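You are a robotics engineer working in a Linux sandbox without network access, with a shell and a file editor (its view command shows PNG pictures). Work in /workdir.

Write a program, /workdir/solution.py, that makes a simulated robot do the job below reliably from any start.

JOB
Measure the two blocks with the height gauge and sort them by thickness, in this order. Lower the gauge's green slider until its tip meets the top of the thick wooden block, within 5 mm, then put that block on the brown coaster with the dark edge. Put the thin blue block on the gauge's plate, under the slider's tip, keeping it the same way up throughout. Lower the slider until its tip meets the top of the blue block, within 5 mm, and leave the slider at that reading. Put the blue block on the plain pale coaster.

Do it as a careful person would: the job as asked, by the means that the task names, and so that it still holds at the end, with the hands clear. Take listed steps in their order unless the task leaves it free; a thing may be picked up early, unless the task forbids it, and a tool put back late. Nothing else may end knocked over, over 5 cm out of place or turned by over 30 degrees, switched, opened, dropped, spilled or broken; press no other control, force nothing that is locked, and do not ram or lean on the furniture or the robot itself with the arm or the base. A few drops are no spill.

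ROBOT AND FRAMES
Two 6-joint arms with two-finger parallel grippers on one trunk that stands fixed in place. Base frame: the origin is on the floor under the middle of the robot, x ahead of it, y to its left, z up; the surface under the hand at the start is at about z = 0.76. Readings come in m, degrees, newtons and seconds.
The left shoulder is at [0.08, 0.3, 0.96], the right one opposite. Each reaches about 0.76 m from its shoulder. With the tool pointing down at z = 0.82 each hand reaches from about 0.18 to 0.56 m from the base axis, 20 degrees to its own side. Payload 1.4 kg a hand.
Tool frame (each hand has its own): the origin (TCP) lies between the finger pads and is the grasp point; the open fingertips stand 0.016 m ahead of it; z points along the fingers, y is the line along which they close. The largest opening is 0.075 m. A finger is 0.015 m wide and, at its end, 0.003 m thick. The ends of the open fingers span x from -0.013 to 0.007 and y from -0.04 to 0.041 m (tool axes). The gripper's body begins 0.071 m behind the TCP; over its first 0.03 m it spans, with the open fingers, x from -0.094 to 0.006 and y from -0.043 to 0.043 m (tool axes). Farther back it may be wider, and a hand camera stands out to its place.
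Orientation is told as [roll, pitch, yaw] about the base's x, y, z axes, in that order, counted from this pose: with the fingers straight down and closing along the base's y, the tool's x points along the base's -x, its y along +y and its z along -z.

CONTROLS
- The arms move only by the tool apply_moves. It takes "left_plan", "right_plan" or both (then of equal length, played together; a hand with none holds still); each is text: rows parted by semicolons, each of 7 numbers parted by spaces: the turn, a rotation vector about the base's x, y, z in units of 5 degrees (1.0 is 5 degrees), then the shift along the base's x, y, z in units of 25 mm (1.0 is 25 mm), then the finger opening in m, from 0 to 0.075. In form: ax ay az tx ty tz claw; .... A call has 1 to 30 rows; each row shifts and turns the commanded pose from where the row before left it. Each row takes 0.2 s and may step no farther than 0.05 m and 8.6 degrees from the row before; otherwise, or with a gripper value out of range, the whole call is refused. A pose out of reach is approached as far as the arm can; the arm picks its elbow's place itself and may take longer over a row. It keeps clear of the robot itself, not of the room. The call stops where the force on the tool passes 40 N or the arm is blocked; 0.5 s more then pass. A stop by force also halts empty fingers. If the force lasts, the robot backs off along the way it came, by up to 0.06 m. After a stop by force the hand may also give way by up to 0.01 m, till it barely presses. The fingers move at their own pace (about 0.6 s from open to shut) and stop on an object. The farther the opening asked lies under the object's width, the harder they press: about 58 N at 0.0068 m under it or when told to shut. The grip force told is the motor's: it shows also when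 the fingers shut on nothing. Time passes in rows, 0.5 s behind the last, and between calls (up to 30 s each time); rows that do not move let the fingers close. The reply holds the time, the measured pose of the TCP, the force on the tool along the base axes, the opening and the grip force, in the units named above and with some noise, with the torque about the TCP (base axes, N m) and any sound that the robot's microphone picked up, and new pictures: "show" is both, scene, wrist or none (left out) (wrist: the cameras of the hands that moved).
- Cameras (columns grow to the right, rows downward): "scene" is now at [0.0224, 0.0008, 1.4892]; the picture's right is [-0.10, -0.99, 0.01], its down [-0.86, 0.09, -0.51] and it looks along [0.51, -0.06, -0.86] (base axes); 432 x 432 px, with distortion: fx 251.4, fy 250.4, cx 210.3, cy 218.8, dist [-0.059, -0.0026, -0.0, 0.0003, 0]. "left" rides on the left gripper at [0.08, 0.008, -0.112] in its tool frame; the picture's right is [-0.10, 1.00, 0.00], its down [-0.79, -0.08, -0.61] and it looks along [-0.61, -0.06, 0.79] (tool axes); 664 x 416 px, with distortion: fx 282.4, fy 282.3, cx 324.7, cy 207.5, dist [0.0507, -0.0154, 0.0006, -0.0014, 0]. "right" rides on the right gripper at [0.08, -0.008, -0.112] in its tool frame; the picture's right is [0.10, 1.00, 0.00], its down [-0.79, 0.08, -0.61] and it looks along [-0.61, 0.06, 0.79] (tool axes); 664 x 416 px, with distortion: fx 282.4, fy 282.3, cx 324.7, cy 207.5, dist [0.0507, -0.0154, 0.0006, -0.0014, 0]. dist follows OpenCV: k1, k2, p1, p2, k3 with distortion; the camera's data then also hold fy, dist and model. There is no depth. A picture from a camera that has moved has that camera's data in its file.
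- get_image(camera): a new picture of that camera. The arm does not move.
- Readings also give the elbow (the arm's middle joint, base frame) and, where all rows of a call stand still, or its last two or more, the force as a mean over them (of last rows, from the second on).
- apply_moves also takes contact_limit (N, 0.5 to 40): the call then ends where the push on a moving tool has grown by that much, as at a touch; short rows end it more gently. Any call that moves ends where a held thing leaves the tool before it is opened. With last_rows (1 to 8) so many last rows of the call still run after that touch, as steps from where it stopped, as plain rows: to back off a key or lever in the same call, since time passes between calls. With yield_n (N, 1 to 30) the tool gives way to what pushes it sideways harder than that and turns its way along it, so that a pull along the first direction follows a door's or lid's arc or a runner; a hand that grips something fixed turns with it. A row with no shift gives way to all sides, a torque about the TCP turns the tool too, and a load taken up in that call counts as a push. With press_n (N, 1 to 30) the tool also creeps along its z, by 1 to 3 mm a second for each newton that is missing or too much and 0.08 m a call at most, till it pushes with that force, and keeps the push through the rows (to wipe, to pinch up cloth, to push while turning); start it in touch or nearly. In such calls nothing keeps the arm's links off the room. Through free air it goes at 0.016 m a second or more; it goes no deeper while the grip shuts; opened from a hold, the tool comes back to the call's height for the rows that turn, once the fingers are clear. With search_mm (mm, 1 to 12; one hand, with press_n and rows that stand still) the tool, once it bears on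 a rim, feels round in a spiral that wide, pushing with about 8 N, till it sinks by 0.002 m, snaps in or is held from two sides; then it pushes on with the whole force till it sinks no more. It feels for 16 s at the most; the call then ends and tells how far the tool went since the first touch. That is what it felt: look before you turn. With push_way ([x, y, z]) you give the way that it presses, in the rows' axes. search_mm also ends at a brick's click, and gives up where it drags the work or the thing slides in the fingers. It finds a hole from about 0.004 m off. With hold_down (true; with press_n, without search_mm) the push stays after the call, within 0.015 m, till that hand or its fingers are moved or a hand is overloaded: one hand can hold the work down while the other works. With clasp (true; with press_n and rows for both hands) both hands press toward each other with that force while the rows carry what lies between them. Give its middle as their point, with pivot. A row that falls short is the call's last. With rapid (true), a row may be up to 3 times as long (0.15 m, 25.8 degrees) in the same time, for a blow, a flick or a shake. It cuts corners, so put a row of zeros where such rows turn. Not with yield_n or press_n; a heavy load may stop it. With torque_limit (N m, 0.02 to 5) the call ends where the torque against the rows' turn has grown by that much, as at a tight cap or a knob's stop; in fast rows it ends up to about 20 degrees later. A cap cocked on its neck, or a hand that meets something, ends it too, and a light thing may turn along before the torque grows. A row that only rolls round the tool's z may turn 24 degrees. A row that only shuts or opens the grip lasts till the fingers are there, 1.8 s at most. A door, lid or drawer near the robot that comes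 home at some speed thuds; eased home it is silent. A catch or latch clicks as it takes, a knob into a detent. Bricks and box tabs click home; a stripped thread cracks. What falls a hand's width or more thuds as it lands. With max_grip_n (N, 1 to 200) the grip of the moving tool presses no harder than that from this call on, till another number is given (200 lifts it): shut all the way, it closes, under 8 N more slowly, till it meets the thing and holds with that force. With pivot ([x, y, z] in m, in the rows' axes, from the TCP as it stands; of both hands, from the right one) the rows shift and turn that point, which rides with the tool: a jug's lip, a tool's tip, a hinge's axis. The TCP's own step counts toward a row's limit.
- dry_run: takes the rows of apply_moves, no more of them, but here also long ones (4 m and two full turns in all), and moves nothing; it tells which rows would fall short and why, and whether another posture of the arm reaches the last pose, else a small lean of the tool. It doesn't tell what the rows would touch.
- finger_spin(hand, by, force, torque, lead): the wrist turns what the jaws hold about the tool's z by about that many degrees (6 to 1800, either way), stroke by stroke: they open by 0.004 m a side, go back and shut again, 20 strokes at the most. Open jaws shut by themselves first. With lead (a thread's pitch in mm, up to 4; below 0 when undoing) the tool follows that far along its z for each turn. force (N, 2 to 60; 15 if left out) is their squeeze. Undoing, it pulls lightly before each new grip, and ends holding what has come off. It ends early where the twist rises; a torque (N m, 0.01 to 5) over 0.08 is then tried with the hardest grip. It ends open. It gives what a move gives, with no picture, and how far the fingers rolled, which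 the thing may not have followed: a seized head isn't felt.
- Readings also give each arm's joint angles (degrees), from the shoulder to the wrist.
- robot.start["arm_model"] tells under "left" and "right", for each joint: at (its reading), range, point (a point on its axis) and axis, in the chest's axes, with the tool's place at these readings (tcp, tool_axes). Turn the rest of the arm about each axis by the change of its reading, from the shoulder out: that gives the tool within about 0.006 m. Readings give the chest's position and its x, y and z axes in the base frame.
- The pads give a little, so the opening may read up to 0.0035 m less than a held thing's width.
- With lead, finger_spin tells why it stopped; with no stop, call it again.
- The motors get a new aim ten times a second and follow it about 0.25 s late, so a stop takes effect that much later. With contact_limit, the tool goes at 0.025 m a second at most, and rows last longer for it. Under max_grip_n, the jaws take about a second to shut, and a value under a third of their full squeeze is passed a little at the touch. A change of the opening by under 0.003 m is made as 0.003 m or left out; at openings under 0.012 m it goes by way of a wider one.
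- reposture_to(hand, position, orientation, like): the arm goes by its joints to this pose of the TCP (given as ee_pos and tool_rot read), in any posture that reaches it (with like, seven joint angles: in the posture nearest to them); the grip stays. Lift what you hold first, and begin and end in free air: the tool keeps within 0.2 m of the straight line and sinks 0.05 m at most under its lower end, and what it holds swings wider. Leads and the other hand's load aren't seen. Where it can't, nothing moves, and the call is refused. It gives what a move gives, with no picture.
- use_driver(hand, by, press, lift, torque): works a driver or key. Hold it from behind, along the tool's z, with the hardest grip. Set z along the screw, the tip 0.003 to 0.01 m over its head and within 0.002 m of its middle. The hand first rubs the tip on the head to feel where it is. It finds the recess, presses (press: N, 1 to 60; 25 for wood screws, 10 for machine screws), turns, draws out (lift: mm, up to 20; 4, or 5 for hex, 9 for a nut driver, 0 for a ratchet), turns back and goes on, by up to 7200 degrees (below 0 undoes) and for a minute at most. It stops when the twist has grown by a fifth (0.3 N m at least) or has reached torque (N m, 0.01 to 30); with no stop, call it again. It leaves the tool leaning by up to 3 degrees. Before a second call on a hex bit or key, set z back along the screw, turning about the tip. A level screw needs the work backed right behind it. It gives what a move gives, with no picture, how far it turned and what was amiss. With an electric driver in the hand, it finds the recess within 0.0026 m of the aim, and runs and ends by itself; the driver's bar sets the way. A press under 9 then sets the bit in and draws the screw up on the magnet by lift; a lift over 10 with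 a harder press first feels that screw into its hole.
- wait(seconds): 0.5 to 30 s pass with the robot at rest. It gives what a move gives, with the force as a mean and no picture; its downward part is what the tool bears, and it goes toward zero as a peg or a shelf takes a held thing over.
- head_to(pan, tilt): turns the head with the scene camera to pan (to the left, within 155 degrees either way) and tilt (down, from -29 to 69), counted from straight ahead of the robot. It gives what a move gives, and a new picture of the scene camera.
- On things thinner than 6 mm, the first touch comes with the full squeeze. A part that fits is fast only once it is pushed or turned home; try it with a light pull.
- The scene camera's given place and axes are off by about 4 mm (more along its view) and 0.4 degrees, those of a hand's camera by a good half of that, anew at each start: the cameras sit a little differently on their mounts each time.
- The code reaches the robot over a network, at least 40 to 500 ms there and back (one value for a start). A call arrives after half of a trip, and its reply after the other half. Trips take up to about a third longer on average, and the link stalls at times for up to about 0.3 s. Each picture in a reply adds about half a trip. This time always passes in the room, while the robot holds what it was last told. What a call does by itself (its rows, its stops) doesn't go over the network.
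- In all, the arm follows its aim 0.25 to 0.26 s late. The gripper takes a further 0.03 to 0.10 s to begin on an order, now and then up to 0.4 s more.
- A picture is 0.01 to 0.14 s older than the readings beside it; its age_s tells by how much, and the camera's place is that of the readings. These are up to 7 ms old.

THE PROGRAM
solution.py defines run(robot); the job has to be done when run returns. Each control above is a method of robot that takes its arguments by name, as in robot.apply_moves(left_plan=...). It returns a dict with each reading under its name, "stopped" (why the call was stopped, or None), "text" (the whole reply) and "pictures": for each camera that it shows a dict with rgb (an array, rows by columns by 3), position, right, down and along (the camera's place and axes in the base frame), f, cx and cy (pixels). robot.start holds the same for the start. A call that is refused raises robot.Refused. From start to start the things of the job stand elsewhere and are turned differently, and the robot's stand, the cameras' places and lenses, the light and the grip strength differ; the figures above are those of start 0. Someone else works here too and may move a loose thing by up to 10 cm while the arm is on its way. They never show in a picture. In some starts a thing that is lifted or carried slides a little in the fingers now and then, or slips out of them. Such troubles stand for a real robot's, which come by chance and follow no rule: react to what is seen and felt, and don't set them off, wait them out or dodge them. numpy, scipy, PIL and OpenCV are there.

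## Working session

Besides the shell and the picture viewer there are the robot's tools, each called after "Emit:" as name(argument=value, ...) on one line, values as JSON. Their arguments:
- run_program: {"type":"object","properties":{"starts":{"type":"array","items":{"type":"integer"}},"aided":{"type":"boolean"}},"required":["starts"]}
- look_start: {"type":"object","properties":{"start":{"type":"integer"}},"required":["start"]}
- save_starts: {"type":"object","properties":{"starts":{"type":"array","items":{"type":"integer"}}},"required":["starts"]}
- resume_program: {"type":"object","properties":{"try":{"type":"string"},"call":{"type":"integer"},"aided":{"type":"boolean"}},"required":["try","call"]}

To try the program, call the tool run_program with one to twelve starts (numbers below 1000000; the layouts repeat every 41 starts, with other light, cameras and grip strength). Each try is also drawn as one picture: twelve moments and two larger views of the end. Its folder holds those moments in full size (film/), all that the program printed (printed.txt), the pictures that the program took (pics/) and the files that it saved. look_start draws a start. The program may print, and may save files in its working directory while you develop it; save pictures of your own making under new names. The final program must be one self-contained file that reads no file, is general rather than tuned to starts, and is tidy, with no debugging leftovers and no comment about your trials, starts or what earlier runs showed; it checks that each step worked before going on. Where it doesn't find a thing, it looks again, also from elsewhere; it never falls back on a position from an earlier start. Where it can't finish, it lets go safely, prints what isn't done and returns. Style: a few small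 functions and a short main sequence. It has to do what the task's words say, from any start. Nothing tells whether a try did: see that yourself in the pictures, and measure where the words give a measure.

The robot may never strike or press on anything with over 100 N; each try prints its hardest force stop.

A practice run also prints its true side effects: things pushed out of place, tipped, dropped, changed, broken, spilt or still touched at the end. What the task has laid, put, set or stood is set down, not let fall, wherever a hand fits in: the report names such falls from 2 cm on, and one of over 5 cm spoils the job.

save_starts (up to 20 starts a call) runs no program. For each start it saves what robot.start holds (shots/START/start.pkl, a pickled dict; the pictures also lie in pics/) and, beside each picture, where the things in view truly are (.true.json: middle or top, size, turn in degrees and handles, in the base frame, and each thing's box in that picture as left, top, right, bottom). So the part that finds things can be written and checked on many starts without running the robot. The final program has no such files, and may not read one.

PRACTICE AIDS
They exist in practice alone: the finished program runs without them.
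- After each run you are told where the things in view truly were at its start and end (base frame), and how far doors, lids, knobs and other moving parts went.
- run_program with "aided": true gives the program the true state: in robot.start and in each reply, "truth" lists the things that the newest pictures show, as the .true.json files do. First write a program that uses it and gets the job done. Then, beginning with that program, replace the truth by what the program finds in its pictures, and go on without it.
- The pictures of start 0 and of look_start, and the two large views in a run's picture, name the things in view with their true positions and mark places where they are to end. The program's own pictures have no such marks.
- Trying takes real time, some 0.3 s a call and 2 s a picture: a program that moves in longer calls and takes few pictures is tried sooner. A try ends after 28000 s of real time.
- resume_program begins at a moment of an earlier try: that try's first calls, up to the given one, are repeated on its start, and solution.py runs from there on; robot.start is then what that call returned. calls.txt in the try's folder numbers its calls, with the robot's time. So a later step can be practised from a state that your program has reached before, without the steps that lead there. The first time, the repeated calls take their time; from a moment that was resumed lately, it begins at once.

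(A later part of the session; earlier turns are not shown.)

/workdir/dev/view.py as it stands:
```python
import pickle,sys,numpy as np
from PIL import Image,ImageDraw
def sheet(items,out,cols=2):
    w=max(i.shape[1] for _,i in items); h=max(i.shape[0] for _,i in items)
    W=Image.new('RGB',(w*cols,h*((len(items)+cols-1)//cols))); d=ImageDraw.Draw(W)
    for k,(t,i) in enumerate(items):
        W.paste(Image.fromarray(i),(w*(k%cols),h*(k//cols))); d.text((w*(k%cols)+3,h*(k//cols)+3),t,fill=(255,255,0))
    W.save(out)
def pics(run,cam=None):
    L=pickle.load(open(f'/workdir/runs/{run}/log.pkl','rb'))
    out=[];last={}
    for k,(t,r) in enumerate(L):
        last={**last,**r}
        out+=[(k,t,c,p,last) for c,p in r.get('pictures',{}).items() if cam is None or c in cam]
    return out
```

```bash
cd /workdir/runs/006_start6; cut -c1-330 printed.txt | grep -v '^left_\|^chest\|^head' | head -90; cd /workdir;  python3 -c "
import sys; sys.path.insert(0,'dev')
from view import *
P=pics('006_start6',['right'])
print([(k,t) for k,t,c,p,r in P])
sheet([(f'{k} {t}',p['rgb']) for k,t,c,p,r in [P[i] for i in (2,3,4,10,12,14,15,16)]],'m0.png')
P=pics('006_start6',['scene'])
sheet([(f'{k} {t}',p['rgb']) for k,t,c,p,r in P[1:]],'m2.png',3)
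"
```

```text
pre right cmd [ 0.5236 -0.0964  0.9673] err [ 0.084 -1.464  4.5  ] [ 0.2 -0.5 -0.7] F [1.6, 0.0, 1.1] w 0.0451 0.1 None t 2.9
pre settle [-0.084  1.464 -4.5  ] moved [ 0.7  1.4 -3.9] at [ 0.5244 -0.0965  0.9679] [-3.8, -61.8, 50.4] F [-2.8, -1.7, 2.3] w 0.0451 0.1 None dt 1.5 [0.0015]
pre settle [-0.784  0.064 -0.6  ] moved [-1.  -0.2 -1.5] at [ 0.5234 -0.0967  0.9664] [-3.6, -61.7, 50.3] F [0.5, -0.2, 0.9] w 0.0451 0.2 None dt 1.3 [0.0015]
pre settle [0.216 0.264 0.9  ] moved [0.  0.2 0. ] at [ 0.5234 -0.0965  0.9664] [-3.6, -61.7, 50.3] F [-1.1, -1.7, 1.8] w 0.0451 0.1 None dt 1.3 [0.0015]
   err [-0.216 -0.064 -0.9  ]
in [ 39.1065  38.9545 -26.1   ] moved [ 36.2  39.2 -28.8] at [ 0.5596 -0.0573  0.9376] [-3.5, -61.3, 50.8] F [-5.4, -3.1, -1.0] w 0.0451 0.0 None dt 2.0 [0.0015]
in settle [ 2.9065 -0.2455  2.7   ] moved [3.7 0.2 4.3] at [ 0.5633 -0.0571  0.9419] [-4.2, -61.8, 51.4] F [-4.1, -1.1, -2.0] w 0.0451 0.2 None dt 1.3 [0.0015]
in settle [-0.7935 -0.4455 -1.6   ] moved [ 0.1 -0.2 -0.1] at [ 0.5634 -0.0573  0.9418] [-4.2, -61.8, 51.4] F [-2.8, -1.8, 0.4] w 0.0451 0.0 None dt 1.3 [0.0015]
in settle [-0.8935 -0.2455 -1.5   ] moved [ 0.  -0.1 -0.1] at [ 0.5634 -0.0574  0.9417] [-4.2, -61.8, 51.3] F [-1.7, -0.8, 1.5] w 0.0451 0.1 None dt 1.2 [0.0015]
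   err [0.8935 0.1455 1.4   ]
look [0 0 0] moved [ 0.   0.  -0.1] at [ 0.5634 -0.0574  0.9416] [-4.2, -61.8, 51.3] F [-1.1, -0.1, -0.4] w 0.0451 0.0 None dt 1.1 [0.0015]
grip [0 0 0] moved [ 0.4 -0.2  0. ] at [ 0.5638 -0.0576  0.9416] [-4.4, -61.8, 51.4] F [0.1, -0.8, 1.2] w 0.0191 55.9 None dt 1.9 [0.0014]
t: 15.8
right_ee_pos: [0.5638, -0.0576, 0.9416]
right_tool_rot: [-4.4, -61.8, 51.4]
right_contact_force: [0.1, -0.8, 1.2]
right_mean force: [-0.61, -0.38, 1.24]
right_wrist_torque: [-0.07, 0.04, 0.01]
right_gripper_width: 0.0191
right_grip_force: 55.9
right_joint angles: [20.2, 28.4, 0.0, 97.6, -5.2, 67.0, -15.5]
right_elbow: [0.1969, -0.25, 1.1921]
right joints allow a turn about the tool's z of: [130.0, -100.0]
down [ 0.  0. -4.] moved [ 0.3 -0.5 -0.1] at [ 0.5641 -0.0581  0.9415] [-4.4, -61.8, 51.4] F [0.8, -0.1, 2.0] w 0.0191 56.3 None dt 1.4 [0.0015]
down [ 0.  0. -4.] moved [ 0.   0.3 -3.1] at [ 0.5641 -0.0578  0.9384] [-4.4, -61.8, 51.4] F [-2.1, -0.9, 2.5] w 0.0191 56.1 None dt 1.3 [0.0042]
down [ 0.  0. -4.] moved [-0.3  0.4 -3.3] at [ 0.5638 -0.0574  0.9351] [-4.5, -61.9, 51.5] F [-1.6, -0.8, 2.3] w 0.0191 56.1 None dt 1.3 [0.0077]
down [ 0.  0. -4.] moved [ 0.2 -0.2 -4.8] at [ 0.564  -0.0576  0.9303] [-4.4, -61.8, 51.4] F [-1.6, -0.9, 2.8] w 0.0191 55.9 None dt 1.3 [0.0123]
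down [ 0.  0. -4.] moved [-0.1 -0.2 -2.8] at [ 0.5639 -0.0578  0.9275] [-4.5, -61.9, 51.5] F [-1.1, -0.7, 3.8] w 0.0191 56.2 None dt 1.2 [0.015]
down [ 0.  0. -4.] moved [ 0.   0.4 -0.2] at [ 0.5639 -0.0574  0.9273] [-4.6, -62.1, 51.6] F [-1.5, -1.6, 6.8] w 0.0191 56.2 None dt 1.3 [0.015]
down [ 0.  0. -4.] moved [ 0.   0.2 -0.4] at [ 0.5639 -0.0572  0.9269] [-4.5, -62.2, 51.6] F [-5.2, -2.3, 8.9] w 0.0191 56.0 None dt 1.3 [0.015]
still [0 0 0] moved [0. 0. 0.] at [ 0.5639 -0.0572  0.9269] [-4.5, -62.2, 51.6] F [-3.1, -1.9, 7.1] w 0.0191 56.0 None dt 1.5 [0.015]
up [0. 0. 4.] moved [-0.2  0.2  0.4] at [ 0.5637 -0.057   0.9273] [-4.5, -62.2, 51.7] F [-2.7, -1.2, 6.4] w 0.0191 56.1 None dt 1.4 [0.015]
up [0. 0. 4.] moved [ 0.1 -0.4  0.2] at [ 0.5638 -0.0574  0.9275] [-4.5, -62.2, 51.6] F [-4.9, -3.0, 3.7] w 0.0191 56.0 None dt 1.3 [0.015]
up [0. 0. 4.] moved [-0.2  0.5  0.3] at [ 0.5636 -0.0569  0.9278] [-4.5, -62.2, 51.7] F [-6.0, -2.7, 1.6] w 0.0191 55.9 None dt 1.3 [0.015]
up [0. 0. 4.] moved [-0.1 -0.2  0.4] at [ 0.5635 -0.0571  0.9282] [-4.5, -62.2, 51.6] F [-4.7, -0.8, 0.2] w 0.0191 56.2 None dt 1.2 [0.015]
up [0. 0. 4.] moved [-0.1  0.1  0.2] at [ 0.5634 -0.057   0.9284] [-4.3, -62.1, 51.5] F [-4.1, -1.7, -0.4] w 0.0191 56.1 None dt 1.3 [0.015]
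up [0. 0. 4.] moved [ 0.3 -0.5  0.8] at [ 0.5637 -0.0575  0.9292] [-4.1, -61.8, 51.3] F [-2.5, -1.7, -0.1] w 0.0191 55.6 None dt 1.3 [0.0145]
up [0. 0. 4.] moved [0.1 0.5 1.4] at [ 0.5638 -0.057   0.9306] [-3.6, -61.5, 50.9] F [-4.0, -1.7, -1.0] w 0.0191 56.2 None dt 1.3 [0.0131]
up [0. 0. 4.] moved [-0.1 -0.3  0.7] at [ 0.5637 -0.0573  0.9313] [-3.6, -61.4, 50.8] F [-1.1, -0.1, -1.2] w 0.0191 56.2 None dt 1.2 [0.0128]
down contact [  0.   0. -40.] moved [-0.4  0.3 -3. ] at [ 0.5633 -0.057   0.9283] [-3.1, -62.6, 50.7] F [0.0, -0.2, 0.2] w 0.0191 56.1 stopped in row 8 (right hand): the force on the tool changed by as much as was asked; the commanded pose now lies on the row's line, as far along as the tool got dt 2.6 [0.015]
t: 39.3
right_ee_pos: [0.5633, -0.057, 0.9283]
right_tool_rot: [-3.1, -62.6, 50.7]
right_contact_force: [0.0, -0.2, 0.2]
right_wrist_torque: [-0.02, 0.41, 0.31]
right_gripper_width: 0.0191
right_grip_force: 56.1
right_joint angles: [19.9, 29.6, 0.0, 99.6, -9.1, 66.0, -14.9]
right_elbow: [0.2019, -0.2491, 1.189]
right joints allow a turn about the tool's z of: [130.0, -100.0]
stopped in row 8 (right hand): the force on the tool changed by as much as was asked; the commanded pose now lies on the row's line, as far along as the tool got
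still [0 0 0] moved [0.  0.1 0.2] at [ 0.5633 -0.0569  0.9285] [-3.3, -62.4, 50.8] F [-2.3, -1.4, -0.1] w 0.0191 55.8 None dt 1.7 [0.0149]
open [0 0 0] moved [ 0.3 -0.4 -0.1] at [ 0.5636 -0.0573  0.9284] [-3.3, -62.3, 50.6] F [-3.4, -2.2, -0.9] w 0.0451 0.0 None dt 1.7 [0.0149]
shut [0 0 0] moved [-0.8 -0.3 -1.1] at [ 0.5628 -0.0576  0.9273] [-2.9, -62.0, 50.3] F [-3.9, -1.5, -0.1] w 0.0191 55.7 None dt 2.0 [0.0149]
up contact [ 0.  0. 30.] moved [0.1 0.2 9.5] at [ 0.5629 -0.0574  0.9368] [-1.8, -60.5, 49.3] F [0.3, 0.3, -5.6] w 0.0191 56.2 None dt 2.1 [0.0068]
open [0 0 0] moved [-1.1 -0.2  7.3] at [ 0.5618 -0.0576  0.9441] [-1.8, -60.6, 49.4] F [0.0, 0.1, -2.8] w 0.0451 0.1 None dt 1.9 [0.0065]
out [-38.184 -38.836  23.2  ] moved [-33.2 -35.6  34.3] at [ 0.5286 -0.0932  0.9784] [-3.4, -61.5, 50.4] F [5.3, 3.3, -0.5] w 0.0451 0.0 None dt 2.2 [0.0065]
prewood [-82.765  60.403 -71.1  ] moved [-83.7  56.2 -71.6] at [ 0.4449 -0.037   0.9068] [-3.5, -61.3, 50.5] F [2.1, -0.1, 0.1] w 0.075 0.1 None dt 2.7 [0.0065]
prewood settle [ 15.077  18.345 -31.5  ] moved [ 11.6  15.6 -30.3] at [ 0.4565 -0.0214  0.8765] [-3.3, -61.1, 50.3] F [-2.5, -2.6, 3.0] w 0.075 0.2 None dt 1.3 [0.0065]
prewood settle [ 3.477  2.745 -1.2  ] moved [ 3.1  4.8 -2.3] at [ 0.4596 -0.0166  0.8742] [-3.3, -61.1, 50.4] F [-3.0, -3.1, 0.9] w 0.075 0.0 None dt 1.2 [0.0065]
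prewood settle [ 0.377 -2.055  1.1  ] moved [ 0.4 -0.4  0.4] at [ 0.46   -0.017   0.8746] [-3.3, -61.1, 50.4] F [-1.5, -1.3, 0.2] w 0.075 0.2 None dt 1.3 [0.0065]
   err [ 0.023  1.655 -0.7  ]
look [0 0 0] moved [0.  0.1 0. ] at [ 0.46   -0.0169  0.8746] [-3.3, -61.2, 50.4] F [-1.4, -0.8, -0.5] w 0.075 0.1 None dt 1.1 [0.0065]
in [48.0598 46.3278  0.7   ] moved [51.1 45.2  7.1] at [0.5111 0.0283 0.8817] [-4.2, -62.2, 51.2] F [-4.4, -3.2, 1.7] w 0.075 0.0 None dt 2.4 [0.0065]
in settle [-3.0402  1.1278 -6.4   ] moved [-1.9  2.6 -3.1] at [0.5092 0.0309 0.8786] [-4.1, -62.1, 51.1] F [0.1, -0.8, 1.6] w 0.075 0.0 None dt 1.3 [0.0065]
in settle [-1.1402 -1.4722 -3.3   ] moved [-1.9 -1.3 -4.4] at [0.5073 0.0296 0.8742] [-4.0, -61.9, 51.0] F [0.3, -0.5, 2.9] w 0.075 0.1 None dt 1.3 [0.0065]
in settle [ 0.7598 -0.1722  1.1   ] moved [ 0.  -0.1 -0.2] at [0.5073 0.0295 0.874 ] [-3.9, -61.9, 51.0] F [-0.7, -1.1, 1.3] w 0.075 0.1 None dt 1.3 [0.0065]
   err [-0.7598  0.0722 -1.3   ]
look [0 0 0] moved [ 0.   0.  -0.1] at [0.5073 0.0295 0.8739] [-3.9, -61.9, 51.0] F [-0.5, -0.3, 1.4] w 0.075 0.0 None dt 1.0 [0.0065]
grip [0 0 0] moved [ 0.1 -0.2  0. ] at [0.5074 0.0293 0.8739] [-3.7, -61.9, 50.8] F [-0.5, -0.7, 2.8] w 0.0446 55.5 None dt 1.9 [0.0066]
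lift [0. 0. 6.] moved [-0.1  0.3  0.5] at [0.5073 0.0296 0.8744] [-3.7, -61.9, 50.9] F [-1.5, -0.6, -0.9] w 0.0446 56.1 None dt 1.4 [0.0066]
[{'name': 'wood block', 'centre': [0.524, 0.042, 0.843], 'size': [0.1, 0.045, 0.095], 'yaw': -135.0, 'tilt': 0, 'foot_top_z': [0.795, 0.89]}]
out [-70.71 -70.71  -0.  ] moved [-68.4 -66.8  -0.7] at [ 0.4389 -0.0372  0.8737] [-4.1, -61.9, 51.1] F [4.5, 4.1, -1.7] w 0.0446 56.0 None dt 3.1 [0.0067]
[{'name': 'wood block', 'centre': [0.455, -0.023, 0.842], 'size': [0.1, 0.045, 0.095], 'yaw': -135.0, 'tilt': 0, 'foot_top_z': [0.795, 0.89]}]
over [   5.5208 -138.4312    7.6   ] moved [  -5.8 -146.    -9.3] at [ 0.4331 -0.1832  0.8644] [0.5, -58.4, 46.2] F [3.2, 1.3, -6.5] w 0.0446 56.0 None dt 4.1 [0.0067]
[{'name': 'wood block', 'centre': [0.446, -0.168, 0.832], 'size': [0.1, 0.045, 0.095], 'yaw': -136.0, 'tilt': 5, 'foot_top_z': [0.781, 0.884]}]
set [  0.   0. -50.] moved [ 11.4   2.8 -16.7] at [ 0.4445 -0.1804  0.8477] [-4.6, -61.7, 51.3] F [1.0, -0.1, 0.4] w 0.0446 56.2 stopped in row 9 (right hand): the force on the tool changed by as much as was asked; the commanded pose now lies on the row's line, as far along as the tool got dt 3.0 [0.0067]
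[{'name': 'wood block', 'centre': [0.46, -0.164, 0.818], 'size': [0.1, 0.045, 0.095], 'yaw': -135.0, 'tilt': 1, 'foot_top_z': [0.77, 0.865]}]
open [0 0 0] moved [-0.2  0.5  0. ] at [ 0.4443 -0.1799  0.8477] [-4.6, -61.7, 51.4] F [1.2, 1.2, -2.2] w 0.0747 0.0 None dt 2.1 [0.0067]
out [-35.355 -35.355  40.   ] moved [-35.7 -35.5  39. ] at [ 0.4086 -0.2154  0.8867] [-4.1, -61.5, 50.7] F [3.0, 0.9, -1.4] w 0.0747 0.2 None dt 2.2 [0.0067]
park right cmd [ 0.2  -0.5   1.02] err [-2.5  1.9 -1.9] [ 0.1 -0.6  0.8] F [-0.2, 2.7, -2.4] w 0.0747 0.1 None t 88.1
park left cmd [0.2  0.5  1.02] err [ 2.   0.7 -4.8] [-0.4  0.4  0.2] F [1.6, -2.1, -2.5] w 0.075 0.0 None t 91.5
[(0, 'start'), (1, 'pre'), (9, 'look'), (10, 'grip'), (18, 'still'), (27, 'down contact'), (29, 'open'), (31, 'up contact'), (32, 'open'), (33, 'out'), (38, 'look'), (43, 'look'), (44, 'grip'), (45, 'lift'), (46, 'out'), (47, 'over'), (48, 'set'), (49, 'open'), (50, 'out'), (51, 'park')]
```

View /workdir/m0.png

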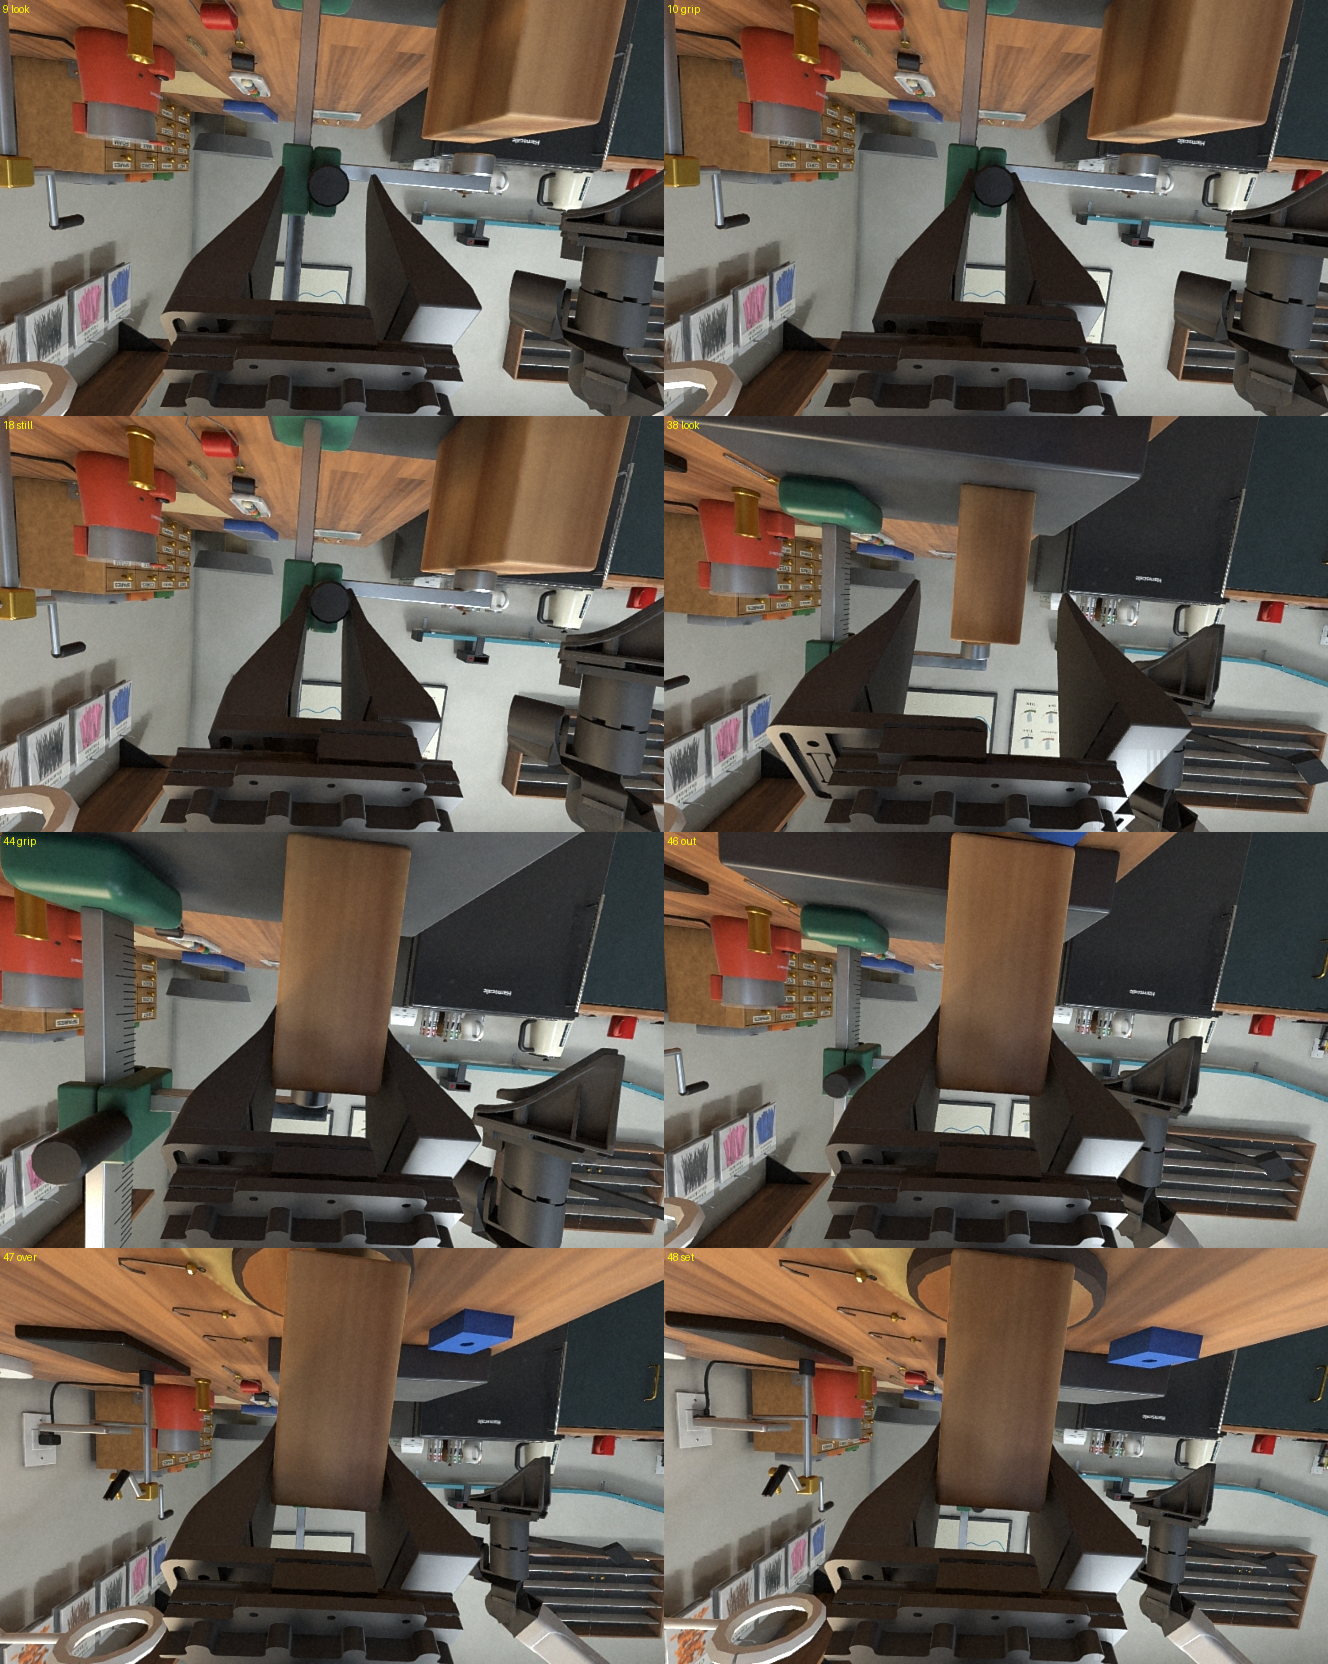

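View /workdir/m2.png

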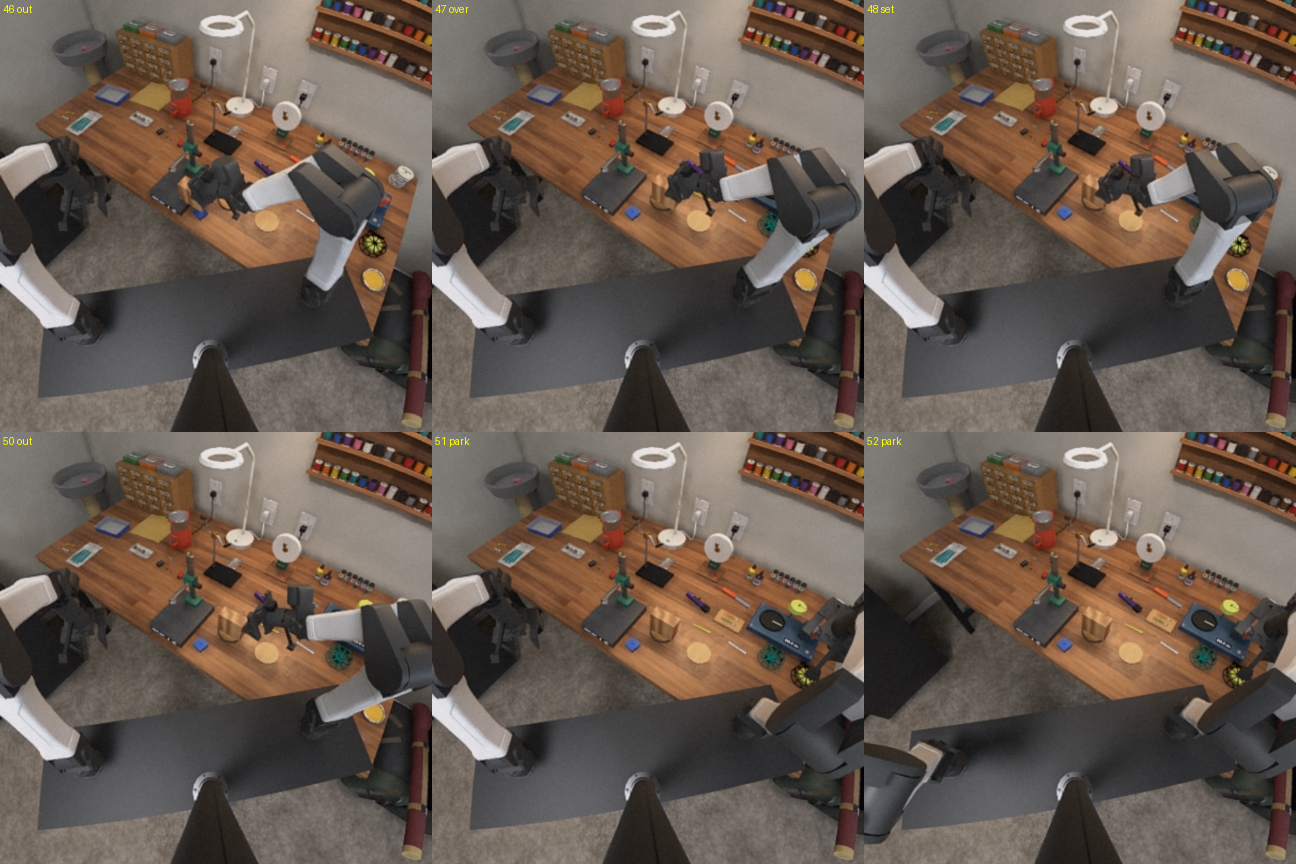

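```bash
cd /workdir; ls -la . dev runs; cat dev/base.py; cat dev/geo.py; cat tab.py
```

```text
.:
total 10352
drwxr-xr-x  7 agent agent    4096 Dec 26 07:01 .
drwxr-xr-x 22 root  root     4096 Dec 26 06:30 ..
drwxr-xr-x  2 agent agent    4096 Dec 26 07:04 dev
-rw-r--r--  1 agent agent     406 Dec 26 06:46 k0.py
-rw-r--r--  1 agent agent 3317039 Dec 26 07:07 m0.png
-rw-r--r--  1 agent agent 2377389 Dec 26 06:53 m1.png
-rw-r--r--  1 agent agent 1613303 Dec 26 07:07 m2.png
-rw-r--r--  1 agent agent 1052109 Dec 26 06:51 m3.png
drwxr-xr-x  2 agent agent    4096 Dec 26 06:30 pics
drwxr-xr-x  6 agent agent    4096 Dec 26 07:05 runs
drwxr-xr-x 42 agent agent    4096 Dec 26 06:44 shots
-rw-r--r--  1 agent agent    5196 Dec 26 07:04 solution.py
drwxr-xr-x  3 agent agent    4096 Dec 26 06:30 start0
-rw-r--r--  1 agent agent    1689 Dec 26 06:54 t1.py
-rw-r--r--  1 agent agent     473 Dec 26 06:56 t2.py
-rw-r--r--  1 agent agent     612 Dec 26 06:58 t3.py
-rw-r--r--  1 agent agent    1088 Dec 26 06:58 t4.py
-rw-r--r--  1 agent agent    1348 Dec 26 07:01 t5.py
-rw-r--r--  1 agent agent    1070 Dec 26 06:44 tab.py
-rw-r--r--  1 agent agent 2170676 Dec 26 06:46 z.png

dev:
total 40
drwxr-xr-x 2 agent agent 4096 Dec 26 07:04 .
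drwxr-xr-x 7 agent agent 4096 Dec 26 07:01 ..
-rw-r--r-- 1 agent agent 2131 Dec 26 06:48 base.py
-rw-r--r-- 1 agent agent 1490 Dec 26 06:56 cam.py
-rw-r--r-- 1 agent agent 1657 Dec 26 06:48 e1.py
-rw-r--r-- 1 agent agent 1377 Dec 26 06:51 e2.py
-rw-r--r-- 1 agent agent 3065 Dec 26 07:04 e3.py
-rw-r--r-- 1 agent agent 7042 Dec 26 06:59 geo.py
-rw-r--r-- 1 agent agent  695 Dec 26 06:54 view.py

runs:
total 24
drwxr-xr-x 6 agent agent 4096 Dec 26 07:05 .
drwxr-xr-x 7 agent agent 4096 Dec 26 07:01 ..
drwxr-xr-x 3 agent agent 4096 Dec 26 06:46 003_start40
drwxr-xr-x 4 agent agent 4096 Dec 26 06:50 004_start6
drwxr-xr-x 4 agent agent 4096 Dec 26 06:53 005_start9
drwxr-xr-x 4 agent agent 4096 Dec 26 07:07 006_start6
import pickle, numpy as np
from scipy.spatial.transform import Rotation as Rot
np.set_printoptions(precision=4,suppress=True,linewidth=160)
R0=np.diag([-1.,1,-1])
def rot_of(rpy): return Rot.from_euler('xyz',rpy,degrees=True).as_matrix()@R0
def rpy_of(R): return Rot.from_matrix(R@R0).as_euler('xyz',degrees=True)
def tilted(az,tilt,roll=0): return Rot.from_euler('ZY',[az,-tilt],degrees=True).as_matrix()@R0@Rot.from_euler('z',roll,degrees=True).as_matrix()
LOG=[]
class Bot:
    def __init__(s,robot):
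        s.r=robot; s.last=robot.start; LOG.append(('start',robot.start))
        s.cmd={h:s.pose(h) for h in('left','right')}; s.claw={'left':.075,'right':.075}
    def pose(s,h): return np.array(s.last[h+'_ee_pos']),rot_of(s.last[h+'_tool_rot'])
    def note(s,tag,r):
        s.last={**s.last,**r}; LOG.append((tag,r)); return r
    def move(s,h,p,R=None,claw=None,step=.03,tag='',**kw):
        p0,Ra=s.cmd[h]; R=Ra if R is None else R; p=np.array(p,float)
        if claw is not None: s.claw[h]=claw
        w=Rot.from_matrix(R@Ra.T).as_rotvec(degrees=True); d=p-p0
        n=int(max(1,np.ceil(np.linalg.norm(d)/step),np.ceil(np.linalg.norm(w)/7)))
        row=' '.join('%.4f'%x for x in [*(w/n/5),*(d/n/.025),s.claw[h]])
        k=0
        while k<n:
            m=min(30,n-k); k+=m
            r=s.note(tag,s.r.apply_moves(**{h+'_plan':';'.join([row]*m)},**(kw if k==n else {})))
        s.cmd[h]=(p,R); q,Q=s.pose(h)
        print(tag,h,'cmd',p,'err',(q-p)*1000,Rot.from_matrix(Q@R.T).as_rotvec(degrees=True).round(1),'F',r[h+'_contact_force'],'w',r[h+'_gripper_width'],r[h+'_grip_force'],r['stopped'],'t',r['t'])
        return r
    def repost(s,h,p,R,tag=''):
        r=s.note(tag,s.r.reposture_to(hand=h,position=list(map(float,p)),orientation=list(map(float,rpy_of(R)))))
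        s.cmd[h]=(np.array(p,float),R); q,Q=s.pose(h)
        print(tag,h,'repost',p,'err',(q-p)*1000,Rot.from_matrix(Q@R.T).as_rotvec(degrees=True).round(1),r['stopped'])
    def pic(s,c,tag=''): return s.note('pic '+tag,s.r.get_image(camera=c))
def save(): pickle.dump(LOG,open('log.pkl','wb'))
def things(r):
    t=r['truth']
    return t
import sys; sys.path.insert(0,'/workdir/dev')
from view import *; from cam import *
from scipy.optimize import least_squares
from scipy.ndimage import map_coordinates
import itertools
S8=np.array(list(itertools.product((-1,1),repeat=3)),float)
def rbox(lo,hi,r=0):
    lo,hi=np.array(lo,float),np.array(hi,float); c,h=(lo+hi)/2,(hi-lo)/2
    if r==0: return c+S8*h
    D=np.array([d for d in itertools.product((0,1),repeat=3) if any(d)],float); D/=np.linalg.norm(D,axis=1)[:,None]
    return (c+S8[:,None]*((h-r)+r*D)).reshape(-1,3)
def cyl(a,b,r,n=16):
    a,b=np.array(a,float),np.array(b,float); w=(b-a)/np.linalg.norm(b-a); e=np.cross(w,[1,0,0]); e/=np.linalg.norm(e); f=np.cross(w,e)
    t=np.arange(n)*2*np.pi/n; ring=r*(np.outer(np.cos(t),e)+np.outer(np.sin(t),f)); return np.r_[a+ring,b+ring]
P0=dict(fu0=.055,fu1=.10,fv=.03,fz=.817,cu0=.072,cu1=.08,cv=.012,cz=1.02,su0=.054,su1=.086,sv=.02,sz0=.909,sz1=.949,ku=.06,kz=.929,kr=.009,kv=-.055,az0=.915,az1=.925,av=.005,au=-.045,tu=-.035,tr=.01,tz=.9035)
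def model(q):
    return dict(plate=rbox([-.11,-.08,.76],[.11,.08,.795],.002),wood=rbox([-.0625,-.05,.795],[-.0175,.05,.89],.001),
      foot=rbox([q['fu0'],-q['fv'],.795],[q['fu1'],q['fv'],q['fz']],.006),col=rbox([q['cu0'],-q['cv'],.81],[q['cu1'],q['cv'],q['cz']]),
      slider=rbox([q['su0'],-q['sv'],q['sz0']],[q['su1'],q['sv'],q['sz1']],.002),knob=cyl([q['ku'],-.02,q['kz']],[q['ku'],q['kv'],q['kz']],q['kr']),
      arm=rbox([q['au'],-q['av'],q['az0']],[.055,q['av'],q['az1']]),tip=cyl([q['tu'],0,q['tz']],[q['tu'],0,q['az0']],q['tr']))
def corrected(p,tcp,e):
    D=Rot.from_rotvec(e[3:]).as_matrix()
    return dict(p,position=tcp+e[:3]+D@(p['position']-tcp),right=D@p['right'],down=D@p['down'],along=D@p['along'])
def hidden(X,o,M):
    h=np.zeros(len(X),bool)
    for n,v in M.items():
        lo,hi=v.min(0)+.0015,v.max(0)-.0015; d=o-X
        t0,t1=(lo-X)/d,(hi-X)/d; a,b=np.minimum(t0,t1).max(1),np.maximum(t0,t1).min(1)
        yield n,(a<b)&(b>0)
GM=None
def gmask(c):
    m=np.zeros((416,664),np.uint8)
    polys={'right':[[(250,155),(262,170),(246,295),(328,297),(328,335),(388,335),(388,175),(403,168),(440,220),(535,305),(475,416),(150,416),(95,315),(190,210)]],
           'left':[[(250,165),(262,175),(258,335),(320,335),(320,293),(402,290),(388,170),(402,155),(450,205),(552,315),(500,416),(165,416),(112,310)]]}
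    cv2.fillPoly(m,[np.array(x) for x in polys[c]],1); return m
def samples(p,M,T,step=5):
    out=[]
    o=(p['position']-T[1])@T[0].T
    for n,v in M.items():
        W=v@T[0]+T[1]; c=(W-p['position'])@axes(p).T
        if c[:,2].min()<.02: continue
        u=c[:,:2]/c[:,2:]*p['f']; h=cv2.convexHull(u.astype('float32'),returnPoints=False)[:,0]
        for i,j in zip(h,np.roll(h,-1)):
            L=np.linalg.norm(u[j]-u[i]); k=int(L/step+np.random.rand())
            if k<1: continue
            t=(np.arange(k)+.5)/k; X=v[i]+t[:,None]*(v[j]-v[i]); ok=np.ones(k,bool)
            for m,hh in hidden(X,o,M):
                if m!=n: ok&=~hh
            d=(u[j]-u[i])/L
            cc=((X@T[0]+T[1])-p['position'])@axes(p).T; ok&=np.abs(cc[:,0]/cc[:,2])<1.2; ok&=np.abs(cc[:,1]/cc[:,2])<.8
            out+=[(n,i,j,tt,np.array([d[1],-d[0]])) for tt in t[ok]]
    return out
def pts(S,M): return np.array([M[n][i]*(1-t)+M[n][j]*t for n,i,j,t,_ in S])
def feat(rgb):
    l=np.log(cv2.GaussianBlur(rgb.astype('float32'),(0,0),.8)+8)
    return np.stack([l[...,1]*.5,l[...,0]-l[...,1],l[...,2]-l[...,1]],-1)
def match(F,uv,N,mask,rng):
    s=np.arange(-rng-1,rng+1.01,.5); Q=uv[:,None]+s[:,None]*N[:,None]
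    V=np.stack([map_coordinates(F[...,c],[Q[...,1],Q[...,0]],order=1,mode='nearest') for c in range(3)],-1)
    g=np.linalg.norm(V[:,4:]-V[:,:-4],axis=-1); s=s[2:-2]
    bad=map_coordinates(mask,[Q[...,1],Q[...,0]],order=0,cval=1).max(1)>0
    k=(g*np.exp(-.5*(s/rng)**2)).argmax(1); return s[k],(g[np.arange(len(k)),k]>.08)&~bad
if __name__=='__main__':
    T=(np.array([[.70711,-.70711,0],[.70711,.70711,0],[0,0,1]]),np.array([.5515,.0141,0]))
    V=[(t,c,p,np.array(r[c+'_ee_pos']),r) for k,t,c,p,r in pics('004_start6',['right','left']) if t in('v1','v2','v3','v4','v5','v6','v7','v8','l1','l2','l3')]
    keys=list(P0); q=np.array([P0[k] for k in keys]); Es=np.zeros((len(V),6)); Fs=[feat(v[2]['rgb']) for v in V]
    M=model(P0)
    for i,(t,c,p,tcp,r) in enumerate(V):   # coarse shift
        S=samples(p,M,T); uv=proj(p,pts(S,M)@T[0]+T[1]); N=np.array([s[4] for s in S]); F=cv2.GaussianBlur(Fs[i],(0,0),1.5); m=gmask(c); best=(0,)
        for dx in range(-24,25,2):
            for dy in range(-24,25,2):
                a=np.round(uv+[dx,dy]+3*N).astype(int); b=np.round(uv+[dx,dy]-3*N).astype(int); cl=lambda a:(np.clip(a[:,1],0,415),np.clip(a[:,0],0,663))
                sc=(np.minimum(np.linalg.norm(F[cl(a)]-F[cl(b)],axis=1),.4)*(1-m[cl(a)])*(1-m[cl(b)])).sum()
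                if sc>best[0]: best=(sc,dx,dy)
        w=(p['right']*best[2]-p['down']*best[1])/p['f']*.85; Es[i,3:]=w; Es[i,:3]=np.cross(w,tcp-p['position'])
    for it,rng in enumerate([10,8,6,5,4,3,3,2,2]):
        M=model(dict(zip(keys,q))); D=[]
        for i,(t,c,p,tcp,r) in enumerate(V):
            pc=corrected(p,tcp,Es[i]); S=samples(pc,M,T); uv=proj(pc,pts(S,M)@T[0]+T[1]); N=np.array([s[4] for s in S]); s,ok=match(Fs[i],uv,N,gmask(c),rng)
            S=[x for x,o in zip(S,ok) if o]; D.append((S,(uv+s[:,None]*N)[ok],N[ok]))
        def one(i,e,M): S,uv,N=D[i]; return ((proj(corrected(V[i][2],V[i][3],e),pts(S,M)@T[0]+T[1])-uv)*N).sum(1)
        for gn in range(3):
            M=model(dict(zip(keys,q))); r=[one(i,Es[i],M) for i in range(len(V))]; n=[len(x) for x in r]; off=np.r_[0,np.cumsum(n)]
            J=np.zeros((off[-1],len(q)+6*len(V)))
            for k in range(len(q)):
                qq=q.copy(); qq[k]+=1e-5; MM=model(dict(zip(keys,qq))); J[:,k]=np.concatenate([one(i,Es[i],MM)-r[i] for i in range(len(V))])/1e-5
            for i in range(len(V)):
                for k in range(6):
                    e=Es[i].copy(); e[k]+=1e-5; J[off[i]:off[i+1],len(q)+6*i+k]=(one(i,e,M)-r[i])/1e-5
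            r=np.concatenate(r); w=1/(1+(r/(rng/3))**2); x=np.r_[q-np.array([P0[k] for k in keys]),Es.ravel()]
            pr=np.r_[np.full(len(q),1/(.0002 if it<1 else .003)),np.tile([1/.005]*3+[1/.04]*3,len(V))]**2
            dx=-np.linalg.solve(J.T@(J*w[:,None])+np.diag(pr),J.T@(w*r)+pr*x); q+=dx[:len(q)]; Es+=dx[len(q):].reshape(-1,6)
        print(it,np.median(np.abs(r)),len(r))
    print({k:round(float(v),4) for k,v in zip(keys,q)})
    items=[]; M=model(dict(zip(keys,q)))
    for i,(t,c,p,tcp,r) in enumerate(V):
        R=rot_of(r[c+'_tool_rot']); print(t,Es[i,:3]*1000,np.degrees(Es[i,3:]).round(1),'tool',(R.T@Es[i,:3]*1000).round(1),np.degrees(R.T@Es[i,3:]).round(1),r[c+'_joint angles'])
        pc=corrected(p,tcp,Es[i]); S=samples(pc,M,T,3); uv=proj(pc,pts(S,M)@T[0]+T[1]); im=p['rgb'].copy()
        for u in uv: cv2.circle(im,tuple(np.round(u).astype(int)),0,(255,0,255),-1)
        items.append((t,im))
    sheet([items[i] for i in (0,3,5,6,7,8,9,10)],'/workdir/m0.png')
import json,pickle,numpy as np
def truth(s):
    T={}
    for c in ['scene','left','right']:
        d=json.load(open(f'shots/{s}/pics/000_{c}.true.json'))
        for x in d['things']:
            T.setdefault(x['name'],x)
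    return T
if __name__=='__main__':
  names=set()
  for s in range(40):
    T=truth(s); names|=set(T)
    st=pickle.load(open(f'shots/{s}/start.pkl','rb'))
    g=lambda n:T.get(n,{})
    print(s,'sl',g('gauge slider').get('centre'),g('gauge slider').get('handles'),g('gauge slider').get('now'),g('gauge slider').get('shut_open'),'plate',g('gauge plate').get('top'),g('gauge plate').get('yaw'))
    print('    wood',g('wood block').get('centre'),g('wood block').get('size'),g('wood block').get('yaw'),'blue',g('printed mounting block').get('centre'),g('printed mounting block').get('size'),g('printed mounting block').get('yaw'))
    print('    co',g('coaster').get('centre'),g('coaster').get('size'),'birch',g('birch coaster blank').get('centre'),g('birch coaster blank').get('size'), st['head pan, tilt'], st['chest position'])
  print(names)
```

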